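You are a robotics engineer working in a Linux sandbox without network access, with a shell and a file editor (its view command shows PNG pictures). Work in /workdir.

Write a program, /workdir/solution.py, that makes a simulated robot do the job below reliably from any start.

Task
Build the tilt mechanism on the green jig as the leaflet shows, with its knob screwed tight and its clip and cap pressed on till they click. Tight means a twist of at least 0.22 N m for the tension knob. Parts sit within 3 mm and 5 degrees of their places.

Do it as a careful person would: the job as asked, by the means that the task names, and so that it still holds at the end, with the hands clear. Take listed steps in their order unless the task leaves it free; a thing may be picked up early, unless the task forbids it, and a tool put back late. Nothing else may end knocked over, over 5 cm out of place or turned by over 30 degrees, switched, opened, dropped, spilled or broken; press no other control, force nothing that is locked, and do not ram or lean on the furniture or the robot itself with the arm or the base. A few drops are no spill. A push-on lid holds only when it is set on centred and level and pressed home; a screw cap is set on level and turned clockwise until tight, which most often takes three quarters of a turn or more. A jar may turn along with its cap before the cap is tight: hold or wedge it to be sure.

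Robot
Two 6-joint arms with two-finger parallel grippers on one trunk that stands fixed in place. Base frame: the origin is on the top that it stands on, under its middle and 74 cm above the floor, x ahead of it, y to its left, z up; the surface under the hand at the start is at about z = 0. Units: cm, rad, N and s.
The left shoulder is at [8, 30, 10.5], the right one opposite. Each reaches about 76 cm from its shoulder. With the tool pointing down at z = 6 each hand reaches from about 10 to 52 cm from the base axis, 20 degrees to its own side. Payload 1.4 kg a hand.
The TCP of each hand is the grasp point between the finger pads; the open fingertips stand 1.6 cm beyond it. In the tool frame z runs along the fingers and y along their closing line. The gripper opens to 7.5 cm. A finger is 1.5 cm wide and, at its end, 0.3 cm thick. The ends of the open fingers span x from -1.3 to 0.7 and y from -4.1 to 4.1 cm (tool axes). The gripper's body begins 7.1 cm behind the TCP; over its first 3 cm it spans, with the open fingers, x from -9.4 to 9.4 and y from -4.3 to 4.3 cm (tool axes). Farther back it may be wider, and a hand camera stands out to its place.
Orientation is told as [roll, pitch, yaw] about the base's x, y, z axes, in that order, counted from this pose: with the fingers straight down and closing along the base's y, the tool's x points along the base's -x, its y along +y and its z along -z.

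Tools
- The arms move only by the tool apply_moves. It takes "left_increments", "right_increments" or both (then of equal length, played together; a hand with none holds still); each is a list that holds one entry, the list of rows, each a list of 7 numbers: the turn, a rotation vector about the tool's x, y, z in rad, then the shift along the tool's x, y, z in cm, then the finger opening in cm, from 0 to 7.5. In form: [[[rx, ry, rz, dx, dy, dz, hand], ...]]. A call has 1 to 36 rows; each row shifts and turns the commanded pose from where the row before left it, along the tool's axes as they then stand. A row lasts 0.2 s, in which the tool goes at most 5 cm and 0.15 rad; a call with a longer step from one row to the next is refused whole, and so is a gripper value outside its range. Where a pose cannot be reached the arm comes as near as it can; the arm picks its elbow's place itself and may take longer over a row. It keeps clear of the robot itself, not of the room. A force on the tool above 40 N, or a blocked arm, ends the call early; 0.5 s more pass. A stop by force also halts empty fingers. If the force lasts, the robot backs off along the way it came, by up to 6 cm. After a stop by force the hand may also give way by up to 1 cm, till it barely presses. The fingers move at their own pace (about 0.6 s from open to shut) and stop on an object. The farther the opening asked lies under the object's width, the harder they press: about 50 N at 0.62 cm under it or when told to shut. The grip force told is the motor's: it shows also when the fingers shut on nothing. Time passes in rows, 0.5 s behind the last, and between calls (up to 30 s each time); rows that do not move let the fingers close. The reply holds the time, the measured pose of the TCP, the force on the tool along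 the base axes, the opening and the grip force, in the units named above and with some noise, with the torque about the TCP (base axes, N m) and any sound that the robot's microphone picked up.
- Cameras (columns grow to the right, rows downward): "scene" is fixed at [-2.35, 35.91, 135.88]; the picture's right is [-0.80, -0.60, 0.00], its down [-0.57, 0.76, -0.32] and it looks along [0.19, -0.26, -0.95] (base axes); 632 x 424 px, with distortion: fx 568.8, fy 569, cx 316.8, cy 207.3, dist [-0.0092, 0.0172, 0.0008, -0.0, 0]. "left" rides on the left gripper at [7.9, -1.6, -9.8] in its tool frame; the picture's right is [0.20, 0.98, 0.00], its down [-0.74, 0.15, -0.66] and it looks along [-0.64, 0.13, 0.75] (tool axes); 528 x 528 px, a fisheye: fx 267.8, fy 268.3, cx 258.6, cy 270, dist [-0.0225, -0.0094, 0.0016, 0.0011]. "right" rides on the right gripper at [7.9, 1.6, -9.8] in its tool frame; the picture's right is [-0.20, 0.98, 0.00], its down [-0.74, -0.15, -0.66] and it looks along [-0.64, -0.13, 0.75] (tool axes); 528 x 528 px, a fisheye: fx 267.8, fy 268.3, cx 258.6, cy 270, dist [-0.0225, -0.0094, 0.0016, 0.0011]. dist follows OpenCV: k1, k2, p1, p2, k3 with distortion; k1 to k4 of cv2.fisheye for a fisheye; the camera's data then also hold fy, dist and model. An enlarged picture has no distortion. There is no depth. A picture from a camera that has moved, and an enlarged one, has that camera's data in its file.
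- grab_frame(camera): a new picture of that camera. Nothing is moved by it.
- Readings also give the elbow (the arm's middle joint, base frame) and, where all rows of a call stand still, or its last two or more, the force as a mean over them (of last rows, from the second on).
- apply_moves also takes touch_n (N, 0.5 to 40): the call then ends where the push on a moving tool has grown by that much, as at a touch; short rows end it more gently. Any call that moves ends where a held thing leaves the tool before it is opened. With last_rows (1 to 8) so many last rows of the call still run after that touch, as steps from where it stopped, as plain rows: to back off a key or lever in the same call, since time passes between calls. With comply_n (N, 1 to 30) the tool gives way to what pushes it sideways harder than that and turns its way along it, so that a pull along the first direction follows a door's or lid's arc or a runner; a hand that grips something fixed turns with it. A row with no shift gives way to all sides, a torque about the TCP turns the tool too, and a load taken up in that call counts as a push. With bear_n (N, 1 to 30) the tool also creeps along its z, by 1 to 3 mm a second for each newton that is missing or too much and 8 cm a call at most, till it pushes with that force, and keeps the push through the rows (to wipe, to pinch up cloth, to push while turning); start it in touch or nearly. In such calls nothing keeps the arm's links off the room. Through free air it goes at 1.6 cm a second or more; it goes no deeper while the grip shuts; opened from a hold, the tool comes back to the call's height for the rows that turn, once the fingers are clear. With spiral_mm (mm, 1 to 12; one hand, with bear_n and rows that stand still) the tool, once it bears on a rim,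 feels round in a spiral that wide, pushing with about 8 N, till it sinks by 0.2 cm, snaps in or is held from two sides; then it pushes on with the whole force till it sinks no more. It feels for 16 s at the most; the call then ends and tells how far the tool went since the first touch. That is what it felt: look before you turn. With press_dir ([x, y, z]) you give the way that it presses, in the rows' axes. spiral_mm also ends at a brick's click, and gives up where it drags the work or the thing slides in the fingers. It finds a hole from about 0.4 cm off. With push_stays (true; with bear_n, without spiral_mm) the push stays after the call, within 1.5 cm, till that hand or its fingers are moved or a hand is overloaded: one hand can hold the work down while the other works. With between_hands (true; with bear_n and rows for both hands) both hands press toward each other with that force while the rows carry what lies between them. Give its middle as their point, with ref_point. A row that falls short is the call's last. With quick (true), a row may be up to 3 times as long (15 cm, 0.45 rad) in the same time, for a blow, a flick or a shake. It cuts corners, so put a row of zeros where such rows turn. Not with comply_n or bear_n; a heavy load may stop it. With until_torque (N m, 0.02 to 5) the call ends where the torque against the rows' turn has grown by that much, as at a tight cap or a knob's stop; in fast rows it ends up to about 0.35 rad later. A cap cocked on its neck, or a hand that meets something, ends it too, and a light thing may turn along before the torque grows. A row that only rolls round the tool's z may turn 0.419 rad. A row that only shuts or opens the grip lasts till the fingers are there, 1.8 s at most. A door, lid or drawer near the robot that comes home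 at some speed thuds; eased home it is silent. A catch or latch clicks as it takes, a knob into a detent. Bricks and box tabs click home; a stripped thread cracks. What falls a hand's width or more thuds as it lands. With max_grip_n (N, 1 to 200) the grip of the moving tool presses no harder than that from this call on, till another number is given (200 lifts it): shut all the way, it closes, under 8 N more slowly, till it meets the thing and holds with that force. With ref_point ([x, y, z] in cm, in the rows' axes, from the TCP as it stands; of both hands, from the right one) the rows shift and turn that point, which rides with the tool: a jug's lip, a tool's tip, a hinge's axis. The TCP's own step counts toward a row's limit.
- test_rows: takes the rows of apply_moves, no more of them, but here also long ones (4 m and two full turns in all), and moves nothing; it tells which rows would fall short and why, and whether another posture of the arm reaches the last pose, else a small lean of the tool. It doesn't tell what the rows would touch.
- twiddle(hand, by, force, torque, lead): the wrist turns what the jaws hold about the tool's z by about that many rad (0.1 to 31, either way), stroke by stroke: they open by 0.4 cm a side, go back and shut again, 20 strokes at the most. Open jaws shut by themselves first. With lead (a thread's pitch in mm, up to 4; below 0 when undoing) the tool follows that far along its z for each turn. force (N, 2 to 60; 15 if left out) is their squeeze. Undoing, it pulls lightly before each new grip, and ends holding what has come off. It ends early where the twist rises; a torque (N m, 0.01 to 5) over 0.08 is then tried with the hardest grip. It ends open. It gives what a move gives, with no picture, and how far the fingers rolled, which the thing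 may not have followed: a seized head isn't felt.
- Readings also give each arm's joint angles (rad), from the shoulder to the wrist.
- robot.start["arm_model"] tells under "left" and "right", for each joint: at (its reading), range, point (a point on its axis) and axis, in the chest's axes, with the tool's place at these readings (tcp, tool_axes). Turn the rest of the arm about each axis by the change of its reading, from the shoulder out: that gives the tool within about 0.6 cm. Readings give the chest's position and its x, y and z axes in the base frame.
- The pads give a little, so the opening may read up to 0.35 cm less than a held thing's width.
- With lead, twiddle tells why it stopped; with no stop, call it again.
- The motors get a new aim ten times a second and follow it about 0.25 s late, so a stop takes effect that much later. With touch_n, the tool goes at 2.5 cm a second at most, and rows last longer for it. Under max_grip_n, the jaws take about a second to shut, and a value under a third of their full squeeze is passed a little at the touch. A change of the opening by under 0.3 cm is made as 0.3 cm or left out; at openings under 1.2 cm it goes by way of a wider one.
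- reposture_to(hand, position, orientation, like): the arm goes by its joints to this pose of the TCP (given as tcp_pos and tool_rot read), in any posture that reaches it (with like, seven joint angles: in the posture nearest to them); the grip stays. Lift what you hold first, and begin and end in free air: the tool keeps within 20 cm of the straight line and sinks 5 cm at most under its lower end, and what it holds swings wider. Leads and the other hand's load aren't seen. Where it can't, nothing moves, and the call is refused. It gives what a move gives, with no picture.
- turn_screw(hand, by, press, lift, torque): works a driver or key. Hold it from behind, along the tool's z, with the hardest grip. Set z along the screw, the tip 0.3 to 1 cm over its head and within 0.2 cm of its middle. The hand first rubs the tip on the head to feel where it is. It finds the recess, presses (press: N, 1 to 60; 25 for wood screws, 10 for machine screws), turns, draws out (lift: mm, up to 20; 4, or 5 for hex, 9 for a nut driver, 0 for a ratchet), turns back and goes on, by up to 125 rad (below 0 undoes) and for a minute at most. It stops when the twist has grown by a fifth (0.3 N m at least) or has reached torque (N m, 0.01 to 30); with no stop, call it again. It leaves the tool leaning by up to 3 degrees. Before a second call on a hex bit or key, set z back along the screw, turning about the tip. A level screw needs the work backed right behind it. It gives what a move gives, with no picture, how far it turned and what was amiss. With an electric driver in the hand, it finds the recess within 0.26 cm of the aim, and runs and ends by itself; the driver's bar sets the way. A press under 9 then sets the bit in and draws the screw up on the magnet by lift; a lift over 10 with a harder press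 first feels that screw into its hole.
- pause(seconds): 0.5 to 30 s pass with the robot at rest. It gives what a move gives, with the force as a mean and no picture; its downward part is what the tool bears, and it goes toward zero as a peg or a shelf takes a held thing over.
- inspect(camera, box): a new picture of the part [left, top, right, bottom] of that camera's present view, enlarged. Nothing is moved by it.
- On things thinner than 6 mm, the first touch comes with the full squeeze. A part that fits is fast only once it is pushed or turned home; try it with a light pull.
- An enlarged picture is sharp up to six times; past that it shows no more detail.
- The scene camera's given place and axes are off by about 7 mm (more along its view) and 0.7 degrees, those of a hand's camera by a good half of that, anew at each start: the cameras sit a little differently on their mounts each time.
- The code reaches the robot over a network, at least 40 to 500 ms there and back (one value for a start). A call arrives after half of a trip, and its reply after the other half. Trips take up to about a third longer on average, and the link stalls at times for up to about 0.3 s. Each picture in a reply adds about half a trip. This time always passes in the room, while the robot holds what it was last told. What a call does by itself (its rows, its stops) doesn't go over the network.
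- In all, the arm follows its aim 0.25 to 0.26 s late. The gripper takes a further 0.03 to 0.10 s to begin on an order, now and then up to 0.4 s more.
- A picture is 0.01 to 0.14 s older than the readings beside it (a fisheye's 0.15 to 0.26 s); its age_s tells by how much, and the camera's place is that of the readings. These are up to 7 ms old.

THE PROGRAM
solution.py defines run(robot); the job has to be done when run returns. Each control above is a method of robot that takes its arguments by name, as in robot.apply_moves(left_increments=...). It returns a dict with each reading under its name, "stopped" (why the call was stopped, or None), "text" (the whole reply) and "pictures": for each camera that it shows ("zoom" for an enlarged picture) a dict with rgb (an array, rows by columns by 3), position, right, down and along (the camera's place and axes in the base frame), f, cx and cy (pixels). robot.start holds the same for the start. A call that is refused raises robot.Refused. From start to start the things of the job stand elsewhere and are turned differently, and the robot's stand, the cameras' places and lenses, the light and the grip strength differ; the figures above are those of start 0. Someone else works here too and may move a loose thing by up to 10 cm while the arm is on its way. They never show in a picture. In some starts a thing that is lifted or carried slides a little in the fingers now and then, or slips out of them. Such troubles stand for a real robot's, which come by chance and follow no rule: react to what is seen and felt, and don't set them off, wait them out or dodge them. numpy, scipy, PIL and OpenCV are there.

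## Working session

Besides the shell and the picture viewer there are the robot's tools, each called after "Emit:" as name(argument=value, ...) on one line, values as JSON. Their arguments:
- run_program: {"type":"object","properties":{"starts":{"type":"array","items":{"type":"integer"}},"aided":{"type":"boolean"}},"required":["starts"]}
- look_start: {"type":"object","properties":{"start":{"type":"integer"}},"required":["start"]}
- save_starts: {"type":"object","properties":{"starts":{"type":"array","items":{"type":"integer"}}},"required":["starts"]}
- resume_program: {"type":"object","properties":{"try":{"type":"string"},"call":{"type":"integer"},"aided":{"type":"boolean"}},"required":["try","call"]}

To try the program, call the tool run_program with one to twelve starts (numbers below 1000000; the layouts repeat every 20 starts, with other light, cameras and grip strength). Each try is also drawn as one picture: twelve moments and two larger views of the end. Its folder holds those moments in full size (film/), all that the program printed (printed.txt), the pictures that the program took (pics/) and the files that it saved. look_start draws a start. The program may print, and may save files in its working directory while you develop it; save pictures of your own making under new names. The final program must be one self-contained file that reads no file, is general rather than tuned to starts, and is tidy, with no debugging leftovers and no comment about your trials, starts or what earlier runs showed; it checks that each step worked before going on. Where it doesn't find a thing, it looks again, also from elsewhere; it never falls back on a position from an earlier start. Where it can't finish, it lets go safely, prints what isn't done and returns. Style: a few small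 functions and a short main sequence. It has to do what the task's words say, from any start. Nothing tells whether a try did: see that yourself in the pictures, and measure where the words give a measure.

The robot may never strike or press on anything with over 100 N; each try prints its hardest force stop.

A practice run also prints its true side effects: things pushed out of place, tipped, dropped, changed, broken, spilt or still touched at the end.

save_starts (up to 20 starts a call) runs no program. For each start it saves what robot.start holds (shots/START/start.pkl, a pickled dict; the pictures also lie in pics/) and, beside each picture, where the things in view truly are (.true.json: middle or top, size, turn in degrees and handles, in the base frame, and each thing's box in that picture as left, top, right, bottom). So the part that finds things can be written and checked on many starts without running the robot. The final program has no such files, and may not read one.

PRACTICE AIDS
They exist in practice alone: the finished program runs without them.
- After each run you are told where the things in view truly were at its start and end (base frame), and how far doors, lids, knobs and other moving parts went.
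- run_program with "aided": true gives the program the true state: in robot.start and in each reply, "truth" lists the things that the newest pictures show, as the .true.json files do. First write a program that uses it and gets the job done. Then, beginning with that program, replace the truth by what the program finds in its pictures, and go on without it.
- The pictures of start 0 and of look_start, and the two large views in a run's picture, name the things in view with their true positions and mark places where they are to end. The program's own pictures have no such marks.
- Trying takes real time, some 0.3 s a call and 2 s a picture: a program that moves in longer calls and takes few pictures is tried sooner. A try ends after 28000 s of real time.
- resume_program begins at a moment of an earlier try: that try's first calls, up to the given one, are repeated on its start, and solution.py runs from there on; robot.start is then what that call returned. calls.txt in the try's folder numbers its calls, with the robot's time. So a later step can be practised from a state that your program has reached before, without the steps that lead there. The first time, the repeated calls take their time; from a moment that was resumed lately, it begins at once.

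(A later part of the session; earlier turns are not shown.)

```bash
cd /workdir/src; cat c_models.py d_arm.py
```

```text
# ---------------------------------------------------------------- the hand, the jig and the parts

STUD = np.array([0.0, -6.2, 0.0])
STUD_TOP = 12.1
PIVOT = np.array([0.0, -0.47, 4.0])
TIPS = np.array([0.2, 0.0, 1.6])
ROUND, SIDE = 24, np.pi / 2
ALL_YAWS, ALL_LEANS, BOTH_WAYS = np.arange(ROUND) * np.pi / 12, np.arange(-3.15, 3.1, 0.1), (0.0, np.pi)
GREEN, BLUE, WHITE = np.array([-0.8, 1.2, -0.4]), np.array([-0.7, 0.0, 0.7]), np.full(3, 0.58)


@functools.lru_cache(maxsize=None)
def hand_shape(width, side):
    """The gripper at this opening with its camera, in the tool's frame; only the fingers have marks."""
    hand = Shape()
    for way in (-1, 1):
        def at(x, out, z):
            return np.array([x, way * (width / 2 + out), z])
        hand.line(at(0.5, 0, 1.6), at(-0.48, 0, 1.6), pitch=0.1).line(at(-0.48, 0, 1.6), at(-2.51, 0, -0.9), pitch=0.15)
        hand.line(at(0.66, 0, 1.6), at(0.66, 0.26, 1.6), pitch=0.08)
        hand.line(at(0.7, 0.31, 1.4), at(0.7, 0.754, -1.164), pitch=0.15)
        hand.line(at(0.7, 0.754, -1.164), at(0.77, 1.449, -3), pitch=0.15)
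        tip, waist, root = ([at(x, out, z) for x in xs for out in outs] for z, xs, outs in (
            (1.6, (-0.48, 0.66), (0, 0.26)), (-1.16, (-2.72, 0.7), (0, 0.75)), (-6, (-9, 0.75), (0.2, 2.6))))
        hand.solid(np.array(tip + waist)).solid(np.array(waist + root))
    hand.block((-9.5, 0.7), (-4.3, 4.3), (-9, -6.4)).block((-8, -1), (-3.2, 3.2), (-18, -9))
    return hand


@functools.lru_cache(maxsize=None)
def camera_shape(side):
    return Shape().block((6, 11.2), (-1.6 * side - 2.2, -1.6 * side + 2.2), (-13.5, -8.2))


def jig_shape():
    jig = Shape().block((-8.98, 8.98), (-11.98, 11.98), (0.06, 0.95)).block((-7.6, 7.6), (-10.2, 10.2), (0.9, 1.3))
    jig.slab(rectangle(0, 0, 9.0, 11.98), 0.09, 0.93, GREEN).slab(rectangle(0, 0, 7.6, 10.2), 1.0, 1.3, -GREEN)
    jig.loop(rectangle(-5.2, -5.5, 0.815, 2.216, 1.32), WHITE, 0.2)
    for x, y in rectangle(0, 0, 6.0, 8.8):
        jig.ring((x, y, 2.1), 0.2, tint=WHITE)
    for way in (-1, 1):
        jig.solid(np.array([(way * x, PIVOT[1] + y, z) for x in (2.93, 3.3)
                            for y, z in ((-2.6, 1.3), (2.6, 1.3), (-1.5, 5.3), (1.5, 5.3))]))
    jig.ring(STUD + 2.8 * Z, 1.11, tint=WHITE).solid(np.vstack([STUD + 1.1 * circle(Z, 12) + Z * z for z in (1.3, 2.78)]))
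    return jig.round([(0.395, 2.8), (0.395, STUD_TOP - 0.1), (0.3, STUD_TOP)], middle=STUD)


def jig_rim():
    rim = Shape()
    for way in (-1, 1):
        rim.block((way * 7.6, way * 9), (-12, 12), (0.5, 1)).block((-9, 9), (way * 10.2, way * 12), (0.5, 1))
    return rim


def leaflet_shape():
    sheet = np.array([(-9.6, -21, 0.3), (-9.6, 21, 0.3), (3.5, 21, 26.5), (3.5, -21, 26.5)])
    leaflet = Shape().loop(sheet, pitch=1.0).block((-9.6, 9.6), (-21, 21), (0, 0.3))
    return leaflet.solid(np.vstack([sheet, [(3.5, -10, 0), (3.5, 10, 0)]]))


def rest_shape():
    """The wooden rest of the pin and the clip, in the pin's frame."""
    return Shape().block((-0.5, 7.5), (-6.9, 2.1), (-2.6, -1.6)).block((1.0, 7.0), (-0.8, 0.8), (-1.6, 0.1))


def robot_shape():
    """The mast and the arms' feet, in the base frame."""
    body = Shape().round([(5.5, 0), (5.5, 3)]).round([(3.5, 3), (3.5, 40)])
    for way in (-1, 1):
        body.round([(5.5, 0), (5.5, 15)], middle=np.array([6, 30 * way, 0])).block((3.5, 10.5), (20 * way, 40 * way), (0, 0.6))
    return body


def washer_shape(radius, height, hole, bevel):
    washer = Shape().round([(radius, bevel), (radius, height - bevel)])
    return washer.ring(Z * (height - bevel), hole).ring(Z * bevel, hole)


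def cup_shape():
    cup = Shape().tube(Z * 0.03, Z * 1.15, 2.1).ring(Z * 0.03, 2.1).ring(Z * 1.15, 2.1)
    cup.ring(Z * 1.2, 1.877).ring(Z * 1.1, 1.777).ring(Z * 0.3, 0.464).ring(Z * 0.03, 0.464)
    spokes = circle(Z, 12)
    for start, end in zip(spokes, np.roll(spokes, 1, axis=0)):
        cup.solid(np.array([radius * spoke + Z * z for spoke in (start, end) for radius in (1.85, 2.1) for z in (0.1, 1.12)]))
    return cup.solid(np.vstack([2.1 * spokes + Z * z for z in (0.03, 0.27)]))


def spring_shape():
    spring = Shape().slab(1.7 * circle(Z, 48)[:, :2], 0.24, 3.76, BLUE).tube(Z * 0.24, Z * 3.76, 1.7, tint=BLUE)
    return spring.solid(np.vstack([1.7 * circle(Z, 16) + Z * z for z in (0.24, 3.76)]))


def knob_shape():
    angles = np.arange(48) * np.pi / 24
    spokes = np.c_[np.cos(angles), np.sin(angles), np.zeros(48)]
    knob = Shape().ring(Z * 3.0, 1.11)
    for radius, z in ((2.37, 0.02), (2.37, 2.79), (2.17, 3.0)):
        knob.loop(spokes * (radius + 0.094 * np.cos(8 * angles))[:, None] + Z * z)
    for spoke in spokes[::6]:
        knob.tube(1.74 * spoke + Z * 0.1, 1.74 * spoke + Z * 2.7, 0.725)
    return knob.solid(np.vstack([radius * spokes[::6] + Z * z for radius, z in ((2.47, 0), (2.47, 2.75), (2.25, 2.97))]))


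def cap_shape():
    return Shape().round([(1.6, 0.79), (1.6, 1.59), (1.4, 1.8)]).round([(1.03, 0.08), (1.03, 0.79)])


def housing_shape():
    housing = Shape().prism(rectangle(-6.255, 0, 8.615, 2.8), 0.03, 2.58).ring(Z * 2.58, 0.43)
    housing.round([(1.865, 2.58), (1.865, 5.19)], middle=-10.14 * X).ring((-10.14, 0, 5.19), 1.508)
    return housing.ring((-5.7, -2.8, 1.25), 0.43, Y).ring((-5.7, 2.8, 1.25), 0.43, Y)


def lever_shape():
    lever = Shape().pillow((-1.22, 1.22), (-1.1, 1.1), (0.0, 1.4), 0.14)
    for start, end in ((-9.11, -1.22), (1.22, 3.08)):
        lever.round([(0.4, start), (0.4, end)], X, 0.87 * Z)
    paddle = np.array([(-9.11, -0.89), (-9.11, 0.89), (-13.33, 1.47), (-13.94, 0.98), (-13.94, -0.98), (-13.33, -1.47)])
    return lever.slab(paddle, 0.2, 1.35, -WHITE, 0.2).solid(np.array([(x, y, z) for x, y in paddle for z in (0.2, 1.35)]))


def pin_shape():
    pin = Shape().round([(0.79, -1.475), (0.9, -1.37), (0.9, -0.08)], X).round([(0.403, 0), (0.403, 6.72)], X)
    return pin.round([(0.288, 6.72), (0.288, 7.59)], X).round([(0.403, 7.59), (0.403, 7.7), (0.2, 8.25)], X)


def clip_shape():
    clip = Shape().prism(rectangle(0, 0, 0.594, 1.186), 4.456, 5.58).prism(rectangle(0, 0, 0.329, 1.2), 3.054, 4.456)
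    for way in (-1, 1):
        clip.prism(rectangle(0, way * 0.755, 0.329, 0.445), 0.0, 3.054)
    return clip


class Hold:
    """A way to hold a part: a point on it, its width there, the hand's yaws and leans, and how far the tips go past."""

    def __init__(self, point, width, yaws=ALL_YAWS, leans=np.arange(-0.25, 0.7, 0.1), depth=0.0, cost=0.0, force=200):
        self.point, self.width, self.leans, self.cost, self.force = point, width, np.array(leans), cost, force
        self.allowed = np.isin(np.arange(ROUND), np.round(np.multiply(yaws, 12 / np.pi)) % ROUND)[:, None]
        self.grasps = np.array([[hand_pose(point, yaw, lean) @ pose(depth * Z - TIPS) for lean in leans] for yaw in ALL_YAWS])


class Thing:
    """Something to be found: its shape, its height where it lies about, and its colour beside the table's.

    The colour is (brightness, red over green, green over blue, spread of the brightness), as logarithms.
    It is looked for on the patch, which is the whole shape if none is given.
    """

    def __init__(self, name, shape, colour, symmetry=1, lying=0.0, patch=None):
        self.name, self.shape, self.colour, self.symmetry, self.lying = name, shape, np.array(colour), symmetry, lying
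        self.patch = patch or shape
        self.middle = (self.patch.skin.min(axis=0) + self.patch.skin.max(axis=0)) / 2
        self.size = norm(self.patch.skin - self.middle, axis=1).max()

    def spread(self, guess, height):
        """How unsure the pose is while the thing stands somewhere near a guess."""
        yaw = 0.001 if self.symmetry == ROUND else 0.3 * self.symmetry
        return np.array([0.01, 0.01, yaw if guess[2, 2] > 0.99 else 0.3, 3.0, 3.0, height])


class Falls:
    """How a part may lie after a fall: the angles about a hinge at which it rests, and further ways to hold it then."""

    def __init__(self, rests, holds, hinge=Y, reversible=False):
        self.rests, self.holds, self.hinge, self.reversible = rests, holds, hinge, reversible


class Part(Thing):
    """A thing to be built in: its seat on the jig, the step at which it enters there, and the ways to hold it."""

    def __init__(self, name, shape, colour, seat, entry, holds, falls, symmetry=1, lying=0.0):
        super().__init__(name, shape, colour, symmetry, lying)
        self.seat, self.mouth, self.holds, self.falls = seat, norm(entry), holds, falls
        self.way = -entry / self.mouth
        self.flip = pivoted(self.middle, np.pi * X)

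    def before(self, margin):
        """The step from the seat to where the part is this far from entering."""
        return -(self.mouth + margin) * self.way

    def turned_like(self, frame, other):
        """The pose that looks the same as frame and is turned most like the other."""
        if self.falls.reversible and frame[:3, 2] @ other[:3, 2] < 0:
            frame = frame @ self.flip
        turn = heading(inv(frame) @ other)
        return frame @ flat(yaw=turn if self.symmetry == ROUND else turn - wrap(turn, 2 * np.pi / self.symmetry))

    def grounded(self, frame):
        """This pose lowered onto the table."""
        return shifted(frame, -Z * (frame[2, 3] if frame[2, 2] > 0.9999 else carry(frame, self.shape.skin)[:, 2].min()))

    def tipped(self, angle):
        return self.grounded(pose(axes=rot(angle * self.falls.hinge)))

    def laid(self, frame):
        """The pose in which the part comes to rest when it is let go like this over the table."""
        spins = [np.arctan2(-frame[2, 1], -frame[2, 0])] if self.symmetry > 2 else np.pi * np.arange(self.symmetry)
        ups = [frame[:3, :3] @ rot(Z * spin) @ rot(-angle * self.falls.hinge) @ Z for angle in self.falls.rests for spin in spins]
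        up = max(ups, key=lambda one: one[2])
        return self.grounded(pivoted(carry(frame, self.middle), unit(np.cross(up, Z)) * np.arccos(min(up[2], 1))) @ frame)

    def disorder(self, frame):
        """0 if the part lies as the parts are laid out, 1 if it rests otherwise on the table, 2 if it leans on something."""
        if frame[2, 2] > 0.997 and abs(frame[2, 3] - self.lying) < 0.9:
            return 0
        return 1 if norm(gap(frame, self.laid(frame)) * [14, 14, 14, 0, 0, 1]) < 0.9 else 2

    def spread(self, guess, height):
        return np.maximum(super().spread(guess, height), np.repeat([0.06 * (self.disorder(guess) == 2), 0], 3))


def round_part(name, shape, colour, seat, mouth, width, tips, waist, rests, symmetry=ROUND, force=200):
    """A round part that goes straight down into its seat; it is held at the height tips, or across its waist."""
    hold = Hold(tips * Z, width, ALL_YAWS[::ROUND // symmetry], force=force)
    spare = Hold(waist * Z, width, leans=ALL_LEANS, depth=min(waist - tips, 0.7), cost=0.4, force=force)
    return Part(name, shape, colour, pose(seat), mouth * Z, [hold], Falls(rests, [spare], Y, np.pi not in rests), symmetry)


def on_stud(height):
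    return STUD + height * Z, STUD_TOP - height


JIG = Thing("green jig", jig_shape(), (-0.3, -0.38, 0.07, 0.5), patch=jig_rim())
ROBOT, LEAFLET, REST = robot_shape(), leaflet_shape(), rest_shape()
STOP = round_part("rubber stop", washer_shape(1.1, 1.5, 0.4, 0.1), (0.37, -0.08, -0.08, 0.35), (0, 7.4, 1.3), 1.1,
                  2.2, 0.45, 0.75, (0, SIDE), force=18)
LEVER = Part("height lever", lever_shape(), (-0.3, -0.11, -0.18, 1.0), flat((0.08, 4.07, 1.3)), 1.15 * Z,
             [Hold(0.35 * Z, 2.2, BOTH_WAYS, (0.15, 0.25, 0.35, 0.45, 0.55))],
             Falls((0,), [Hold(0.35 * Z, 2.2, BOTH_WAYS, cost=1.1), Hold((-5, 0, 0.45), 0.8, BOTH_WAYS, cost=1.2)], X))
HOUSING = Part("rocker housing", housing_shape(), (-0.1, -0.13, -0.2, 0.5), flat(STUD + (-0.08, 0.05, 2.8), -SIDE), 9.3 * Z,
               [Hold((-10.14, 0, 3.0), 3.73, (SIDE - off, SIDE + off), cost=off) for off in ALL_YAWS[:5]],
               Falls((0, SIDE, -SIDE), [Hold((-10.14, 0, 4.0), 3.73, (SIDE, -SIDE), ALL_LEANS, 0.7, 0.6)], X))
PIN = Part("pivot pin", pin_shape(), (-0.2, 0.08, 0.45, 0.6), flat(PIVOT - 3.3 * X), -8.25 * X,
           [Hold((-1.0, 0, -0.55), 1.8, (0.0,), (0.45, 0.55))],
           Falls((0.064,), [Hold(-0.75 * X, 1.8, BOTH_WAYS, ALL_LEANS, 0.5, 1.1), Hold(2.5 * X, 0.8, BOTH_WAYS, ALL_LEANS, 0.4, 1.2)]),
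           lying=2.6)
CLIP = Part("pin clip", clip_shape(), (-0.25, 0.7, -0.05, 0.6), flat(PIVOT * Y + (3.85, 0, 1.3)), 4.0 * Z,
            [Hold(4.6 * Z, 2.37, BOTH_WAYS), Hold(4.6 * Z, 1.19, (-SIDE, SIDE), cost=0.12)],
            Falls((1.511,), [Hold(4.9 * Z, 2.37, BOTH_WAYS, ALL_LEANS, 0.3, 0.12)]), 2, lying=1.0)
CUP = round_part("spring cup", cup_shape(), (0.2, -0.11, -0.15, 0.6), *on_stud(5.38), 4.2, 0.35, 0.6, (0, SIDE, np.pi))
SPRING = round_part("tension spring", spring_shape(), (-0.3, -0.36, -0.52, 0.6), *on_stud(5.68), 3.4, 1.4, 2.0, (0, SIDE))
DISC = round_part("thrust disc", washer_shape(1.9, 0.9, 0.43, 0.08), (0.5, -0.1, -0.13, 0.35), *on_stud(9.68),
                  3.8, 0.3, 0.45, (0, SIDE))
KNOB = round_part("tension knob", knob_shape(), (-0.75, -0.11, -0.19, 0.45), *on_stud(10.58), 4.99, 0.6, 1.5, (0, SIDE, np.pi), 8)
CAP = round_part("knob cap", cap_shape(), (-0.1, 0.38, 0.5, 0.5), STUD + 12.8 * Z, 0.8, 3.2, 1.0, 1.3, (0, 0.9, SIDE, np.pi))
PARTS = [STOP, LEVER, HOUSING, PIN, CLIP, CUP, SPRING, DISC, KNOB, CAP]


# ---------------------------------------------------------------- arms

FLAW_SPREAD = np.r_[[0.04] * 6, 1e-4, [7e-4] * 3, [2e-3] * 2, [0.007] * 3, [0.6] * 3, 0.002, 0.002, 0.02, 1.5, 1.5, 0.1]
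VIEW_SPREAD = np.r_[[0.004] * 3, [0.1] * 3]


class Chain:
    """An arm's nominal kinematics in the base frame, for many postures at once."""

    def __init__(self, model, chest):
        used = np.any(model["axis"], axis=1)
        self.rest, self.limits = np.array(model["at"])[used], np.array(model["range"])[used]
        self.points = carry(chest, np.array(model["point"])[used])
        self.axes = np.array(model["axis"])[used] @ chest[:3, :3].T
        self.axes /= norm(self.axes, axis=1, keepdims=True)
        self.tool = chest @ pose(model["tcp"], squared(model["tool_axes"]))
        self.twists = np.zeros((6, 4, 4))
        for twist, point, axis in zip(self.twists, self.points, self.axes):
            twist[:3, :3], twist[:3, 3] = np.cross(np.eye(3), axis), np.cross(point, axis)

    def links(self, joints):
        """The points on the joints' axes, these axes, and the tool's pose."""
        angles = (joints - self.rest)[..., None, None]
        turns = np.eye(4) + np.sin(angles) * self.twists + (1 - np.cos(angles)) * (self.twists @ self.twists)
        for joint in range(1, 6):
            turns[..., joint, :, :] = turns[..., joint - 1, :, :] @ turns[..., joint, :, :]
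        points = (turns[..., :3, :3] @ self.points[..., None])[..., 0] + turns[..., :3, 3]
        return points, (turns[..., :3, :3] @ self.axes[..., None])[..., 0], turns[..., 5, :, :] @ self.tool

    def forward(self, joints):
        """The tool's pose, and for each joint how it turns and shifts the tool."""
        points, axes, tool = self.links(joints)
        return tool, np.concatenate([axes, np.cross(axes, tool[..., None, :3, 3] - points)], axis=-1)

    def solve(self, goals, joints, forward=None):
        """Joint angles for these poses, and how far they stay inside their limits (-1 if there are none)."""
        weights = np.r_[[20.0] * 3, [1.0] * 3]
        for _ in range(25):
            tool, rates = (forward or self.forward)(joints)
            miss, rates = gap(tool, goals) * weights, rates * weights
            if np.abs(miss).max() < 1e-3:
                break
            step = np.linalg.solve(rates @ np.swapaxes(rates, -1, -2) + np.eye(6), rates @ miss[..., None])[..., 0]
            joints = joints + step / np.maximum(1, np.abs(step).max(axis=-1, keepdims=True) / 0.4)
        slack = np.minimum(joints - self.limits[:, 0], self.limits[:, 1] - joints).min(axis=-1)
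        return joints, np.where(norm(miss, axis=-1) < 0.02, slack, -1.0)

    def seeds(self, goals):
        """Rough joint angles for these poses of the base frame."""
        wrist = carry(inv(self.tool), self.points[5])
        out = goals[..., :3, :3] @ wrist + goals[..., :3, 3] - self.points[0]
        bearing = np.arctan2(out[..., 1], out[..., 0])
        yaw = np.arctan2(-goals[..., 0, 1], goals[..., 1, 1])
        joints = np.broadcast_to(self.rest, bearing.shape + (6,)).copy()
        joints[..., 0] = bearing * self.axes[0, 2]
        joints[..., 5] = wrap(yaw - bearing) * self.axes[5, 2]
        return joints


class Arm:
    """One arm with its hand camera. What it sees of the jig and of its own fingers corrects its poses."""

    height_error = 0.4

    def __init__(self, robot, name):
        start = robot.start
        self.robot, self.name, self.side = robot, name, 1 if name == "left" else -1
        self.chain = Chain(start["arm_model"][name], pose(start["chest position"], squared(start["chest axes"])))
        self.base, self.flaws, self.views, self.finger_fit = np.eye(4), np.zeros(24), [], None
        self.joints, self.grip, self.sounds, self.taboos = self.chain.rest, 7.5, [], []
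        self.read(start)
        self.aim = self.reading
        self.given_mount = inv(self.reading) @ camera_pose(start["pictures"][name])

    def read(self, reply):
        axes = Rotation.from_euler("xyz", reply[self.name + "_tool_rot"]).as_matrix() @ DOWN
        self.reading = pose(reply[self.name + "_tcp_pos"], axes)
        self.joints = self.chain.solve(self.reading, np.delete(reply[self.name + "_joint angles"], 2))[0]
        self.width, self.force = reply[self.name + "_grip_width"], np.array(reply[self.name + "_ft_force"])
        self.torque = np.array(reply[self.name + "_wrist_torque"])
        self.sounds += [line for line in reply["text"].splitlines() if line.startswith("heard")]
        self.reply = reply

    def forward(self, joints, flaws=None):
        """The tool's true pose: the joints have offsets and sag, and the jig is not quite where it seemed."""
        flaws = self.flaws if flaws is None else flaws
        sag = self.chain.forward(joints)[1][..., 5] * flaws[6:12]
        tool, rates = self.chain.forward(joints + flaws[:6] + sag)
        return nudged(self.base, flaws[18:]) @ tool, rates

    def mount(self, flaws=None):
        flaws = self.flaws if flaws is None else flaws
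        return inv(nudged(np.eye(4), flaws[12:18])) @ self.given_mount

    @property
    def tool(self):
        return self.forward(self.joints)[0]

    def solve(self, goals, joints=None):
        return self.chain.solve(goals, self.chain.seeds(inv(self.base) @ goals) if joints is None else joints, self.forward)

    def reach(self, goals, joints=None):
        """Like solve, with less slack near a straight elbow, near the robot's body and near poses that have failed."""
        joints, slack = self.solve(goals, joints)
        points, _, tools = self.chain.links(joints)
        shoulder, elbow, wrist = (points[..., joint, :] for joint in (1, 2, 4))
        upper = np.concatenate([np.linspace(shoulder - 6 * Z, shoulder, 3), np.linspace(shoulder, elbow, 8)])
        upper = ((upper - tools[..., :3, 3])[..., None, :] @ tools[..., :3, :3])[..., 0, :]
        room = np.min([hand_shape(6.0, self.side).distance(upper).min(axis=0) - 2.5,
                       camera_shape(self.side).distance(upper).min(axis=0) - 2.5,
                       norm(np.linspace(elbow, wrist, 8)[..., :2], axis=-1).min(axis=0) - 9], axis=0)
        novelty = [norm(gap(taboo, goals) * [12, 12, 12, 1, 1, 1], axis=-1) / 50 for taboo in self.taboos]
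        return joints, np.min([slack, joints[..., 2] - 0.33, room / 20, *novelty], axis=0)

    def calibrate(self):
        """Fits the flaws to all views of the jig and to the view of the fingers."""
        def misses(scaled):
            flaws, result = scaled * FLAW_SPREAD, [scaled]
            if self.views:
                joints, cameras = (np.array(column) for column in zip(*self.views))
                result.append((gap(self.forward(joints, flaws)[0], cameras @ inv(self.mount(flaws))) / VIEW_SPREAD).ravel())
            if self.finger_fit:
                weights = np.linalg.cholesky(inv(self.finger_fit.covariance + np.diag(VIEW_SPREAD / 10) ** 2)).T
                result.append(weights @ gap(nudged(np.eye(4), flaws[12:18]), self.finger_fit.pose))
            return np.concatenate(result)
        self.flaws = least_squares(misses, self.flaws / FLAW_SPREAD, loss="soft_l1", f_scale=3.0, max_nfev=20).x * FLAW_SPREAD

    def look(self, point=None, radius=0.0):
        tool = self.tool
        hand = (hand_shape(round(self.width, 1), self.side), tool)
        return shoot(self.robot, self.name, tool @ self.mount(), point, radius, [hand])

    def rest(self, seconds=0.5):
        self.read(self.robot.pause(seconds=seconds))

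    def row_to(self, aim):
        """The row that takes the commanded pose to aim, rounded as the robot takes it."""
        step = inv(self.aim) @ aim
        turn, shift = rotvec(step).round(3), step[:3, 3].round(2)
        self.aim = self.aim @ pose(shift, rot(turn))
        return [*turn.tolist(), *shift.tolist(), self.grip], self.aim

    def can_take(self, tools):
        """Asks the robot whether the arm can go through these poses; if not, it keeps away from them from now on."""
        aim, postures = self.aim, self.solve(np.array(tools))[0]
        postures = np.vstack([np.linspace(self.joints, postures[0], 16)[1:-1], postures])
        rows = [self.row_to(tool)[0] for tool in self.chain.forward(postures)[0]]
        self.aim = aim
        if "body" in self.robot.test_rows(**{self.name + "_increments": [rows]})["text"]:
            self.taboos += tools
            note("TABOO", self.name, tools[0][:3, 3])
            return False
        return True

    def play(self, aims, **options):
        """Leads the commanded pose through these nominal poses; tells whether it got through unstopped."""
        rows = []
        for aim in aims:
            start, step = self.aim, gap(self.aim, aim)
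            count = int(max(norm(step[:3]) / 0.145, norm(step[3:]) / 4.5)) + 1
            rows += [self.row_to(nudged(start, step * (row + 1) / count)) for row in range(count)]
        for first in range(0, len(rows), 36):
            steps, aims = zip(*rows[first:first + 36])
            self.read(self.robot.apply_moves(**{self.name + "_increments": [list(steps)]}, **options))
            if self.reply["stopped"] or np.abs(gap(aims[-1], self.reading) * [20, 20, 20, 1, 1, 1]).max() > 3.0:
                self.aim = self.reading
                return False
        return True

    def swing(self, postures, pace=3.0):
        """Goes through these postures, straight in the joints."""
        aims, here = [], self.chain.solve(self.aim, self.joints)[0]
        for posture in postures:
            probe = self.chain.forward(np.linspace(here, posture, 13))[0]
            steps = gap(probe[:-1], probe[1:])
            count = 12 * max(norm(steps[:, :3], axis=1).max() / 0.11, norm(steps[:, 3:], axis=1).max() / pace)
            aims += list(self.chain.forward(np.linspace(here, posture, int(count) + 2)[1:])[0])
            here = posture
        return self.play(aims)

    def trace(self, tools, **options):
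        """Leads the tool through these true poses, one to a row."""
        return self.play(self.chain.forward(self.solve(tools, np.tile(self.joints, (len(tools), 1)))[0])[0], **options)

    def error(self, goal):
        """The step from the pose that is read now to the one that would be read at the goal."""
        return gap(self.reading, self.chain.forward(self.solve(goal, self.joints)[0])[0])

    def move(self, step, pace=1.5, **options):
        count = int(max(norm(step[3:]) / pace, norm(step[:3]) / 0.08)) + 1
        return self.play([nudged(self.aim, step * row / count) for row in range(1, count + 1)], **options)

    def glide(self, goal, pace=1.5, **options):
        """Goes straight to the goal, leaving behind whatever the arm pressed with."""
        return self.move(self.error(goal) + gap(self.aim, self.reading), pace, **options)

    def settle(self, goal, within=0.1, weights=np.ones(3), pace=1.5):
        """Glides to the goal and makes up for the joints' friction, in half steps since they stick and slip."""
        free = norm(self.error(goal)[3:]) < 0.4 or self.glide(goal, pace)
        for _ in range(7):
            error = self.error(goal)
            if not free or norm(error * np.r_[4, 4, 4, weights]) < within:
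                break
            free = self.move(0.55 * error)
        return free

    def fingers(self, opening, **options):
        self.grip = float(np.clip(opening, 0, 7.5))
        return self.play([self.aim], **options)
```

```bash
cd /workdir/src; cat e_find.py f_plan.py
```

```text
# ---------------------------------------------------------------- searching the table

CELLS = 3
CORNER = np.array([-5.0, -68.0])
CHART = np.dstack([*np.mgrid[0:79 * CELLS, 0:136 * CELLS] / CELLS + CORNER[:, None, None], np.zeros((79 * CELLS, 136 * CELLS))])
LOOSE = np.array([0.3, 0.3, 0.3, 2.0, 2.0, 2.0])
HUES = np.array([[1 / 3, 1 / 3, 1 / 3], [1, -1, 0], [0, 1, -1]], np.float32)


def paint(canvas, outlines):
    """Fills the convex hulls of these lists of (row, column) points."""
    for points in outlines:
        hull = cv2.convexHull(np.clip(16 * points[:, ::-1], -1e6, 1e6).astype(np.int32))
        cv2.fillConvexPoly(canvas, hull, 1, shift=4)
    return canvas


def chart(picture, base, height, known):
    """The table as a map at this height: its colours, and where nothing known is in the way."""
    points, eye = carry(base, CHART + height * Z), picture.pose[:3, 3]
    pixels = picture.pixels(points).reshape(*CHART.shape[:2], 2)
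    seen = picture.shows(pixels) & ((points - eye) @ picture.pose[:3, 2] > 0)
    corners = [carry(inv(base) @ place, hull) for shape, place in known + picture.blockers for hull in shape.hulls]
    eye = carry(inv(base), eye)
    shadows = [eye + (hull - eye) * (eye[2] - height) / np.maximum(eye[2] - hull[:, 2:], 0.5) for hull in corners]
    covered = paint(np.zeros(seen.shape, np.uint8), [(shadow[:, :2] - CORNER) * CELLS for shadow in shadows])
    seen &= cv2.dilate(covered, np.ones((3, 3))) == 0
    return sample(picture.tone, pixels) @ HUES.T, seen


def table_colour(colours, seen):
    warm = seen & (colours[..., 1] + colours[..., 2] > 0.15)
    return np.median(colours[warm], axis=0) if warm.any() else np.zeros(3)


def blank_out(picture, before, base):
    """Paints in the table's colour all that looks as it did in an earlier picture of the same fixed camera."""
    change = cv2.GaussianBlur(picture.tone - before.tone, (0, 0), 0.8)
    change = norm(change - np.median(change, axis=(0, 1)), axis=2)
    picture.tone[change < max(0.1, 4 * np.median(change))] = inv(HUES) @ table_colour(*chart(picture, base, 0.0, []))


def likeness(colours, colour):
    """How much each of these colours is like that one, from 0 to 1."""
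    spread = np.r_[colour[3], [0.42 * norm(colour[1:3])] * 2]
    return np.exp(-(((colours - colour[:3]) / spread) ** 2).sum(axis=-1) / 2).astype(np.float32)


def summed(image, area):
    return cv2.filter2D(image, -1, area, borderType=cv2.BORDER_CONSTANT)


def guesses(thing, rest, picture, base, known, count=4):
    """The likeliest poses of a thing that lies as in rest, by its colour and its footprint, as (score, pose), best first."""
    middle = carry(rest, thing.middle)
    rest = shifted(rest, middle * (-1, -1, 0))
    colours, seen = chart(picture, base, middle[2], known)
    like, seen = likeness(colours - table_colour(colours, seen), thing.colour) * seen, seen.astype(np.float32)
    half = int((thing.size + 1.5) * CELLS)
    yaws = np.arange(48) * np.pi / 24 if thing.symmetry == 1 or rest[2, 2] < 0.9 else [0.0]
    scores = []
    for yaw in yaws:
        inside = paint(np.zeros((2 * half + 1,) * 2, np.float32),
                       [carry(flat(yaw=yaw) @ rest, hull)[:, :2] * CELLS + half for hull in thing.patch.hulls])
        around = cv2.dilate(inside, np.ones((9, 9))) - cv2.dilate(inside, np.ones((3, 3)))
        means = [summed(like, area) / np.maximum(summed(seen, area), least * area.sum())
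                 for area, least in ((inside, 0.7), (around, 0.3))]
        scores.append(means[0] - 2 * means[1])
    best, which, found = np.max(scores, axis=0), np.argmax(scores, axis=0), []
    while len(found) < count and best.max() > max([0.1] + [0.5 * score for score, _ in found]):
        cell = np.unravel_index(np.argmax(best), best.shape)
        found.append((best[cell], base @ flat(CHART[cell], yaws[which[cell]]) @ rest))
        best[norm(CHART - CHART[cell], axis=2) < 1.5 + thing.size / 2] = 0
    return found


def close_ups(camera, thing, guess, reach):
    """New pictures of a thing: an enlarged one, after a whole one if that doesn't show it all."""
    zoom = camera.look(carry(guess, thing.middle), thing.size + reach + 0.5)
    return [zoom] if zoom.shows(zoom.pixels(carry(guess, thing.patch.skin))).mean() > 0.9 else [camera.look(), zoom]


def examine(camera, thing, guess, known):
    """Fits a thing near a rough guess, which may have it the wrong way round."""
    pictures = close_ups(camera, thing, guess, 2.5)
    starts = (guess, guess @ pivoted(thing.middle, np.pi * Z)) if thing.symmetry == 1 else (guess,)
    turns = {1: (-0.08, 0.08), 2: np.arange(1, 12) * np.pi / 12, 8: (-0.26, 0.26), ROUND: ()}[thing.symmetry]
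    spread = thing.spread(guess, 1.5 if thing is JIG else camera.height_error)
    fit = max((locate(thing.shape, pictures, start, spread, 2.5, yawed(start, turns), known) for start in starts), key=merit)
    note("examine", thing.name, getattr(camera, "name"), fit.share, fit.count, fit.pose[:3, 3], np.degrees(heading(fit.pose)), judge(thing, fit.pose))
    show(pictures[-1], (thing.shape, fit.pose))
    return fit


def attitudes(part):
    """For each way that a fallen part may lean, its poses at all yaws, with its middle at the origin."""
    rests, hinge = part.falls.rests, part.falls.hinge
    angles = np.arange(0, max(rests) + 0.1, np.pi / 10) if part.symmetry > 2 else np.add.outer(rests, (-0.4, 0, 0.4)).ravel()
    pitches = (0,) if part.symmetry > 2 or part is PIN else (0, -0.2, 0.2)
    yaws = np.arange(0, 2 * np.pi, np.pi / (12 if part.size < 4 else 24))
    return [[pose(axes=rot(yaw * Z) @ rot(pitch * np.cross(hinge, Z)) @ rot(angle * hinge)) @ pose(-part.middle) for yaw in yaws]
            for angle in angles for pitch in pitches]


def settled(part, fit, pictures, known, obstacles, height_error):
    """Has a loosely fitted part rest on the table, unless the pictures show that it leans on something."""
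    middle = carry(fit.pose, part.middle)
    ray, rest, resting = unit(middle - pictures[0].pose[:3, 3]), part.laid(fit.pose), Fit(fit.pose)
    rest = shifted(rest, (carry(rest, part.middle) - middle)[2] * (ray / min(ray[2], -0.3) - Z))
    if obstacles.distance(carry(rest, part.shape.skin) + 0.3 * Z).min() > -0.2:
        resting = refine(part.shape, pictures, rest, part.spread(rest, height_error), (0.4, 0.3, 0.2, 0.1, 0.06, 0.05), known)
    steps = np.outer(np.linspace(-1.5, 1.5, 61), ray)
    room = obstacles.distance(carry(fit.pose, part.shape.skin) + steps[:, None]).min(axis=1)
    best = np.argmin(np.abs(room) + 0.25 * norm(steps, axis=1))
    leaning = shifted(fit.pose, steps[best])
    propped = (carry(leaning, part.shape.skin)[:, 2].min() > 0.6
               or clearance([leaning], [(part.shape, np.eye(4))], obstacles)[0] < 0.6)
    if propped and abs(room[best]) < 0.6 and merit(resting) < 0.75 * merit(fit):
        return Fit(leaning, fit.share, fit.count)
    return Fit(resting.pose, max(resting.share, 0.9 * fit.share), resting.count) if merit(resting) > 0.5 * merit(fit) else resting


def examine_fallen(camera, part, guess, known, obstacles, seen_before):
    """Fits a part that may lie anyhow in the direction of the guess, on the table or on other things."""
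    reach = 1.2 + part.size / 8
    pictures = close_ups(camera, part, guess, reach + 0.5)
    sight_line = np.linspace(pictures[0].pose[:3, 3], carry(guess, part.middle), 400)
    ray = unit(sight_line[-1] - sight_line[0])
    point = sight_line[np.argmax(np.r_[obstacles.distance(sight_line[1:]) < 0, True])]
    reaches, grain = np.geomspace(np.clip(part.size / 6, 0.4, 1.0), 0.05, 7), np.clip(30 / part.size, 4, 14)

    def fits_from(poses, keep):
        starts = slide(part.shape, pictures[0], poses, reach, grain, known, keep)
        return [refine(part.shape, pictures, start, LOOSE, reaches, known) for start in starts]

    others = [fit for poses in attitudes(part) for fit in fits_from(
        [shifted(attitude, point - back * ray) for back in (0, 2.5) for attitude in poses], 1 + (part.symmetry > 2))]
    same = fits_from([shifted(guess, back * ray) for back in (0, -1, 1)], 3)
    same, other = (max((settled(part, fit, pictures, known, obstacles, camera.height_error) for fit in sorted(fits, key=merit)[-6:]),
                       key=merit, default=Fit(guess)) for fits in (same, others))
    fit = other if merit(other) > (1.12 if seen_before else 1) * merit(same) else same
    if part.falls.reversible and fit.pose[2, 2] < 0:
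        fit.pose = fit.pose @ part.flip
    note("fallen", part.name, camera.name, fit.share, fit.count, part.disorder(fit.pose), judge(part, fit.pose, np.eye(4)), "est tilt", np.degrees(np.arccos(np.clip(fit.pose[2, 2], -1, 1))))
    show(pictures[-1], (part.shape, fit.pose))
    return fit


def cartons(picture, base, known):
    """Large patches of cardboard, as upright shapes in the base frame."""
    colours, seen = chart(picture, base, 0.0, known)
    colours -= table_colour(colours, seen)
    brown = (seen & (colours[..., 1] + colours[..., 2] > 0.1)).astype(np.uint8)
    count, labels, sizes, _ = cv2.connectedComponentsWithStats(cv2.morphologyEx(brown, cv2.MORPH_OPEN, np.ones((3, 3))))
    boxes = Shape()
    for label in range(1, count):
        points = CHART[labels == label]
        if sizes[label, cv2.CC_STAT_AREA] > 50 * CELLS ** 2 and points[:, 0].max() > CHART[-3, 0, 0]:
            outline = points[ConvexHull(points[:, :2]).vertices]
            boxes.solid(np.vstack([outline, outline + 10 * Z]))
    return boxes


# ---------------------------------------------------------------- planning

RAISE = 2.5
HOPELESS = 40


def backed(tools, by=6.5):
    """These tool poses drawn back along the fingers."""
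    return tools @ pose(-by * Z)


def hand_shapes(arm, width):
    return [(hand_shape(round(min(width, 7.5), 1), arm.side), np.eye(4)), (camera_shape(arm.side), np.eye(4))]


def clearance(tools, movers, obstacles):
    """For each tool pose, the least distance of the shapes that ride with the tool from the obstacles' edges."""
    result = np.empty(len(tools))
    for index, tool in enumerate(tools):
        near = carry(inv(tool), obstacles.skin[norm(obstacles.skin - tool[:3, 3], axis=1) < 22])
        result[index] = min(shape.distance(carry(inv(place), near)).min(initial=9.0) for shape, place in movers)
    return result


def intrusion(tools, movers, obstacles):
    """For each tool pose, how far the hand's corners dig into the obstacles or the table; its body keeps a margin."""
    corners = np.vstack([hull for shape, _ in movers for hull in shape.hulls])
    placed = corners @ np.swapaxes(tools[:, :3, :3], 1, 2) + tools[:, None, :3, 3]
    return np.maximum(0, np.where(corners[:, 2] < -2, 0.6, 0) - obstacles.distance(placed)).max(axis=1, initial=0)


def strain(arm, tools, lift, width, obstacles):
    """How awkward these tool poses are, also shifted by lift and drawn back; infinite where they can't be taken."""
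    movers, cost = hand_shapes(arm, width), np.full(len(tools), np.inf)
    lean = np.arccos(np.clip(-tools[:, 2, 2], -1, 1))
    good = np.flatnonzero(lean < 1.2)
    good = good[intrusion(tools[good], movers, obstacles) < 0.3]
    if len(good):
        joints, slack = arm.reach(tools[good])
        good, joints, slack = good[slack > 0.05], joints[slack > 0.05], slack[slack > 0.05]
    if len(good):
        tools, lean = tools[good], lean[good]
        stations = np.array([tools, shifted(tools, lift), backed(tools, 3.0), backed(tools)])
        slacks = arm.reach(stations[1:], np.array([joints] * 3))[1]
        slack = np.minimum(slack, slacks[:2].min(axis=0))
        room = np.min([clearance(poses, movers, obstacles) for poses in stations], axis=0)
        cost[good] = (np.where(slack > 0.05, 10 * np.maximum(0, 0.2 - np.clip(slacks[2], -0.1, slack)), np.inf)
                      + 0.15 * joints[:, 5] ** 2 + lean / 2 + 4 * np.maximum(0, lean - 0.5)
                      + 1.5 * np.maximum(0, 1.0 - room) + 40 * np.maximum(0, 0.1 - room)
                      + 40 * intrusion(tools, movers, obstacles))
    return cost


def withdrawn(arm, tool):
    """The tool's pose drawn back along the fingers, less far where the arm's reach ends."""
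    tools = np.array([backed(tool, by) for by in (6.5, 5.0, 4.0, 3.0)])
    return tools[np.argmax(np.r_[arm.reach(tools[:-1])[1] > 0.04, True])]


class Plan:
    """Which arm takes a part and how, where it brings it, and how the part tips as the fingers close."""

    def __init__(self, cost=np.inf, arm=None, hold=None, grasp=None, goal=None):
        self.cost, self.arm, self.hold, self.grasp, self.goal = cost, arm, hold, grasp, goal
        self.tilt, self.seats = np.eye(4), False

    def tool_on(self, place):
        return place @ self.tilt @ self.grasp


def lift_off(part, place, obstacles):
    """The step up that gets the part clear of what it lies among."""
    lifts = np.outer(np.arange(RAISE, 13), Z)
    room = clearance([shifted(place, lift) for lift in lifts], [(part.shape, np.eye(4))], obstacles)
    return lifts[np.argmax(room > 0.4) if part.disorder(place) == 2 else 0]


def play_at(part, place):
    """By how much the fingers open wider than the part."""
    return 1.4 if part.disorder(place) == 2 else 2.0


def survey_grasps(ways, place, lift, play, obstacles):
    """For each arm and hold, the strain of each grasp on a part at this place; ways tells which grasps to try."""
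    tables = {}
    for (arm, hold), wanted in ways.items():
        wanted = np.broadcast_to(wanted, hold.grasps.shape[:2])
        tables[arm, hold] = np.full(wanted.shape, np.inf)
        tables[arm, hold][wanted] = strain(arm, place @ hold.grasps[wanted], lift, hold.width + play, obstacles) + hold.cost / 2
    return tables


def best_plan(part, taking, leaving, goal):
    """The easiest grasp that serves both for taking the part and for leaving it at goal."""
    best = Plan()
    for (arm, hold), costs in taking.items():
        for turn in range(part.symmetry):
            total = costs + np.roll(leaving[arm, hold], -turn * ROUND // part.symmetry, axis=0)
            index = np.unravel_index(np.argmin(total), total.shape)
            if total[index] < best.cost:
                best = Plan(total[index], arm, hold, hold.grasps[index], goal @ flat(yaw=2 * np.pi * turn / part.symmetry))
    return best


def free_spots(part, angle, obstacles):
    """Poses on the table before and beside the jig, tipped by this angle, where the part has room around it."""
    yaws = np.arange(8) * np.pi / 4 if angle else np.arange(-2, 3) * np.pi / 4 + heading(part.seat) if part.symmetry == 1 else [0]
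    tipped = part.tipped(angle)
    tipped = shifted(tipped, carry(tipped, part.middle) * (-1, -1, 0)) if angle else tipped
    spots = np.array([flat((x, y, 0), yaw) @ tipped for x in np.arange(-22, 3, 4) for y in np.arange(-24, 25, 4) for yaw in yaws])
    room = clearance(spots, [(part.shape, np.eye(4))], obstacles)
    return spots[np.argsort(-np.minimum(room, 5) + norm(spots[:, :3, 3] + 12 * X, axis=1) / 50)[:min(32, (room > 2).sum())]]


def release_angles(part, start):
    """How the part may be tipped when it is put down on the way: it stands up from a small tilt by itself."""
    if part.disorder(start) == 0:
        return () if part.lying else (0,)
    if part.lying or len(part.falls.rests) == 1:
        return part.falls.rests
    return (0, 0.4, SIDE, 1.7) if part.symmetry > 2 else (0, 0.4, -0.4, SIDE, -SIDE)


def plan_from(arms, part, start, obstacles):
    """The easiest way to bring the part from start to its seat, or else to a spot from which that is easier."""
    holds = part.holds + (part.falls.holds if part.disorder(start) else [])
    ways = {(arm, hold): hold.allowed for arm in arms for hold in holds}
    taking = survey_grasps(ways, start, lift_off(part, start, obstacles), play_at(part, start), obstacles)
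    seating = survey_grasps(ways, part.seat, part.before(1.3), 0.8, obstacles)
    seating = {(arm, hold): costs + 25 * hold.cost ** 2 for (arm, hold), costs in seating.items()}
    best = best_plan(part, taking, seating, part.seat)
    best.cost, best.seats = best.cost + 7 * part.disorder(start), True
    least = min(costs.min() for costs in taking.values())
    usable = {(arm, hold): hold.allowed & (costs < HOPELESS).any(axis=0) for (arm, hold), costs in taking.items()}
    for angle in release_angles(part, start) if best.cost > 4.0 else ():
        for spot in free_spots(part, angle, obstacles):
            rest = part.laid(spot)
            detour = 1.5 + 7 * part.disorder(rest)
            if best.cost < max(4.5, least + detour + 2.5 + part.disorder(start)) or least > HOPELESS:
                break
            plan = best_plan(part, taking, survey_grasps(usable, spot, RAISE * Z, 1.0, obstacles), spot)
            if plan.cost + detour < best.cost:
                onward = survey_grasps(ways, rest, RAISE * Z, 2.0, obstacles)
                plan.cost += detour + min(best_plan(part, onward, seating, part.seat).cost, righting(part, rest, onward))
                best = min(best, plan, key=lambda one: one.cost)
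    return best


def righting(part, rest, taking):
    """The strain of taking a part that lies on its side so that it can be stood up."""
    if part.lying or not part.disorder(rest):
        return np.inf
    return 5 + min(costs[:, np.abs(hold.leans) < 1.1].min() for (_, hold), costs in taking.items())


def plan_carry(arms, part, start, obstacles):
    """Plans the carry. At the end of the reach the hand may come in aslant, so that the lever rolls into its grip."""
    tilts = [np.eye(4), part.flip] if part.falls.reversible and start[2, 2] < 0.5 else [np.eye(4)]
    if part is LEVER:
        tilts += [shifted(pivoted(part.holds[0].point, roll * X), 1.3 * abs(roll) * Z) for roll in (0.15, -0.15, 0.3, -0.3)]
    for _ in range(8):
        best = Plan()
        for tilt in tilts:
            plan = plan_from(arms, part, start @ tilt, obstacles)
            plan.tilt = tilt
            best = min(best, plan, key=lambda one: one.cost)
            if best.cost < 7 or (part is LEVER and best.cost < HOPELESS):
                break
        if best.cost > HOPELESS:
            break
        ends = ((best.tool_on(start), RAISE * Z), (best.goal @ best.grasp, part.before(1.3) if best.seats else RAISE * Z))
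        if all(best.arm.can_take([withdrawn(best.arm, tool), tool, shifted(tool, lift)]) for tool, lift in ends):
            return best
    raise Trouble(f"no hand can take the {part.name} where it lies")


def route(arm, goal, load, obstacles):
    """Postures that lead to the goal over all obstacles, rising no more than that takes."""
    end, slack = arm.solve(goal)
    if slack < 0:
        arm.taboos.append(goal)
        raise Trouble(f"the {arm.name} arm can't reach its goal")
    movers = hand_shapes(arm, arm.width) + load
    best = (-np.inf, [end])
    for first, second in sorted(itertools.product(np.arange(5) * 0.11, repeat=2), key=sum):
        postures = [np.maximum(joints - rise * np.eye(6)[1], arm.chain.limits[:, 0] + 0.05)
                    for joints, rise in ((arm.joints, first), (end, second))] + [end]
        tools = arm.forward(np.vstack([np.linspace(a, b, 2 + int(np.abs(b - a).max() / 0.06))
                                       for a, b in zip([arm.joints] + postures, postures)]))[0]
        height = np.min([(tools @ place @ np.c_[shape.skin, np.ones(len(shape.skin))].T)[:, 2].min(axis=1)
                         for shape, place in movers], axis=0)
        room = np.minimum(clearance(tools, movers, obstacles), height - 2.0)
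        away = [norm(gap(ending, tools) * [8, 8, 8, 1, 1, 1], axis=1) for ending in tools[[0, -1]]]
        needed = np.minimum(2.0, np.minimum(room[0] + 0.25 * away[0], room[-1] + 0.25 * away[1]) - 0.3)
        best = max(best, ((room - needed).min(), postures), key=lambda option: option[0])
        if best[0] > 0:
            break
    return best[1]
```

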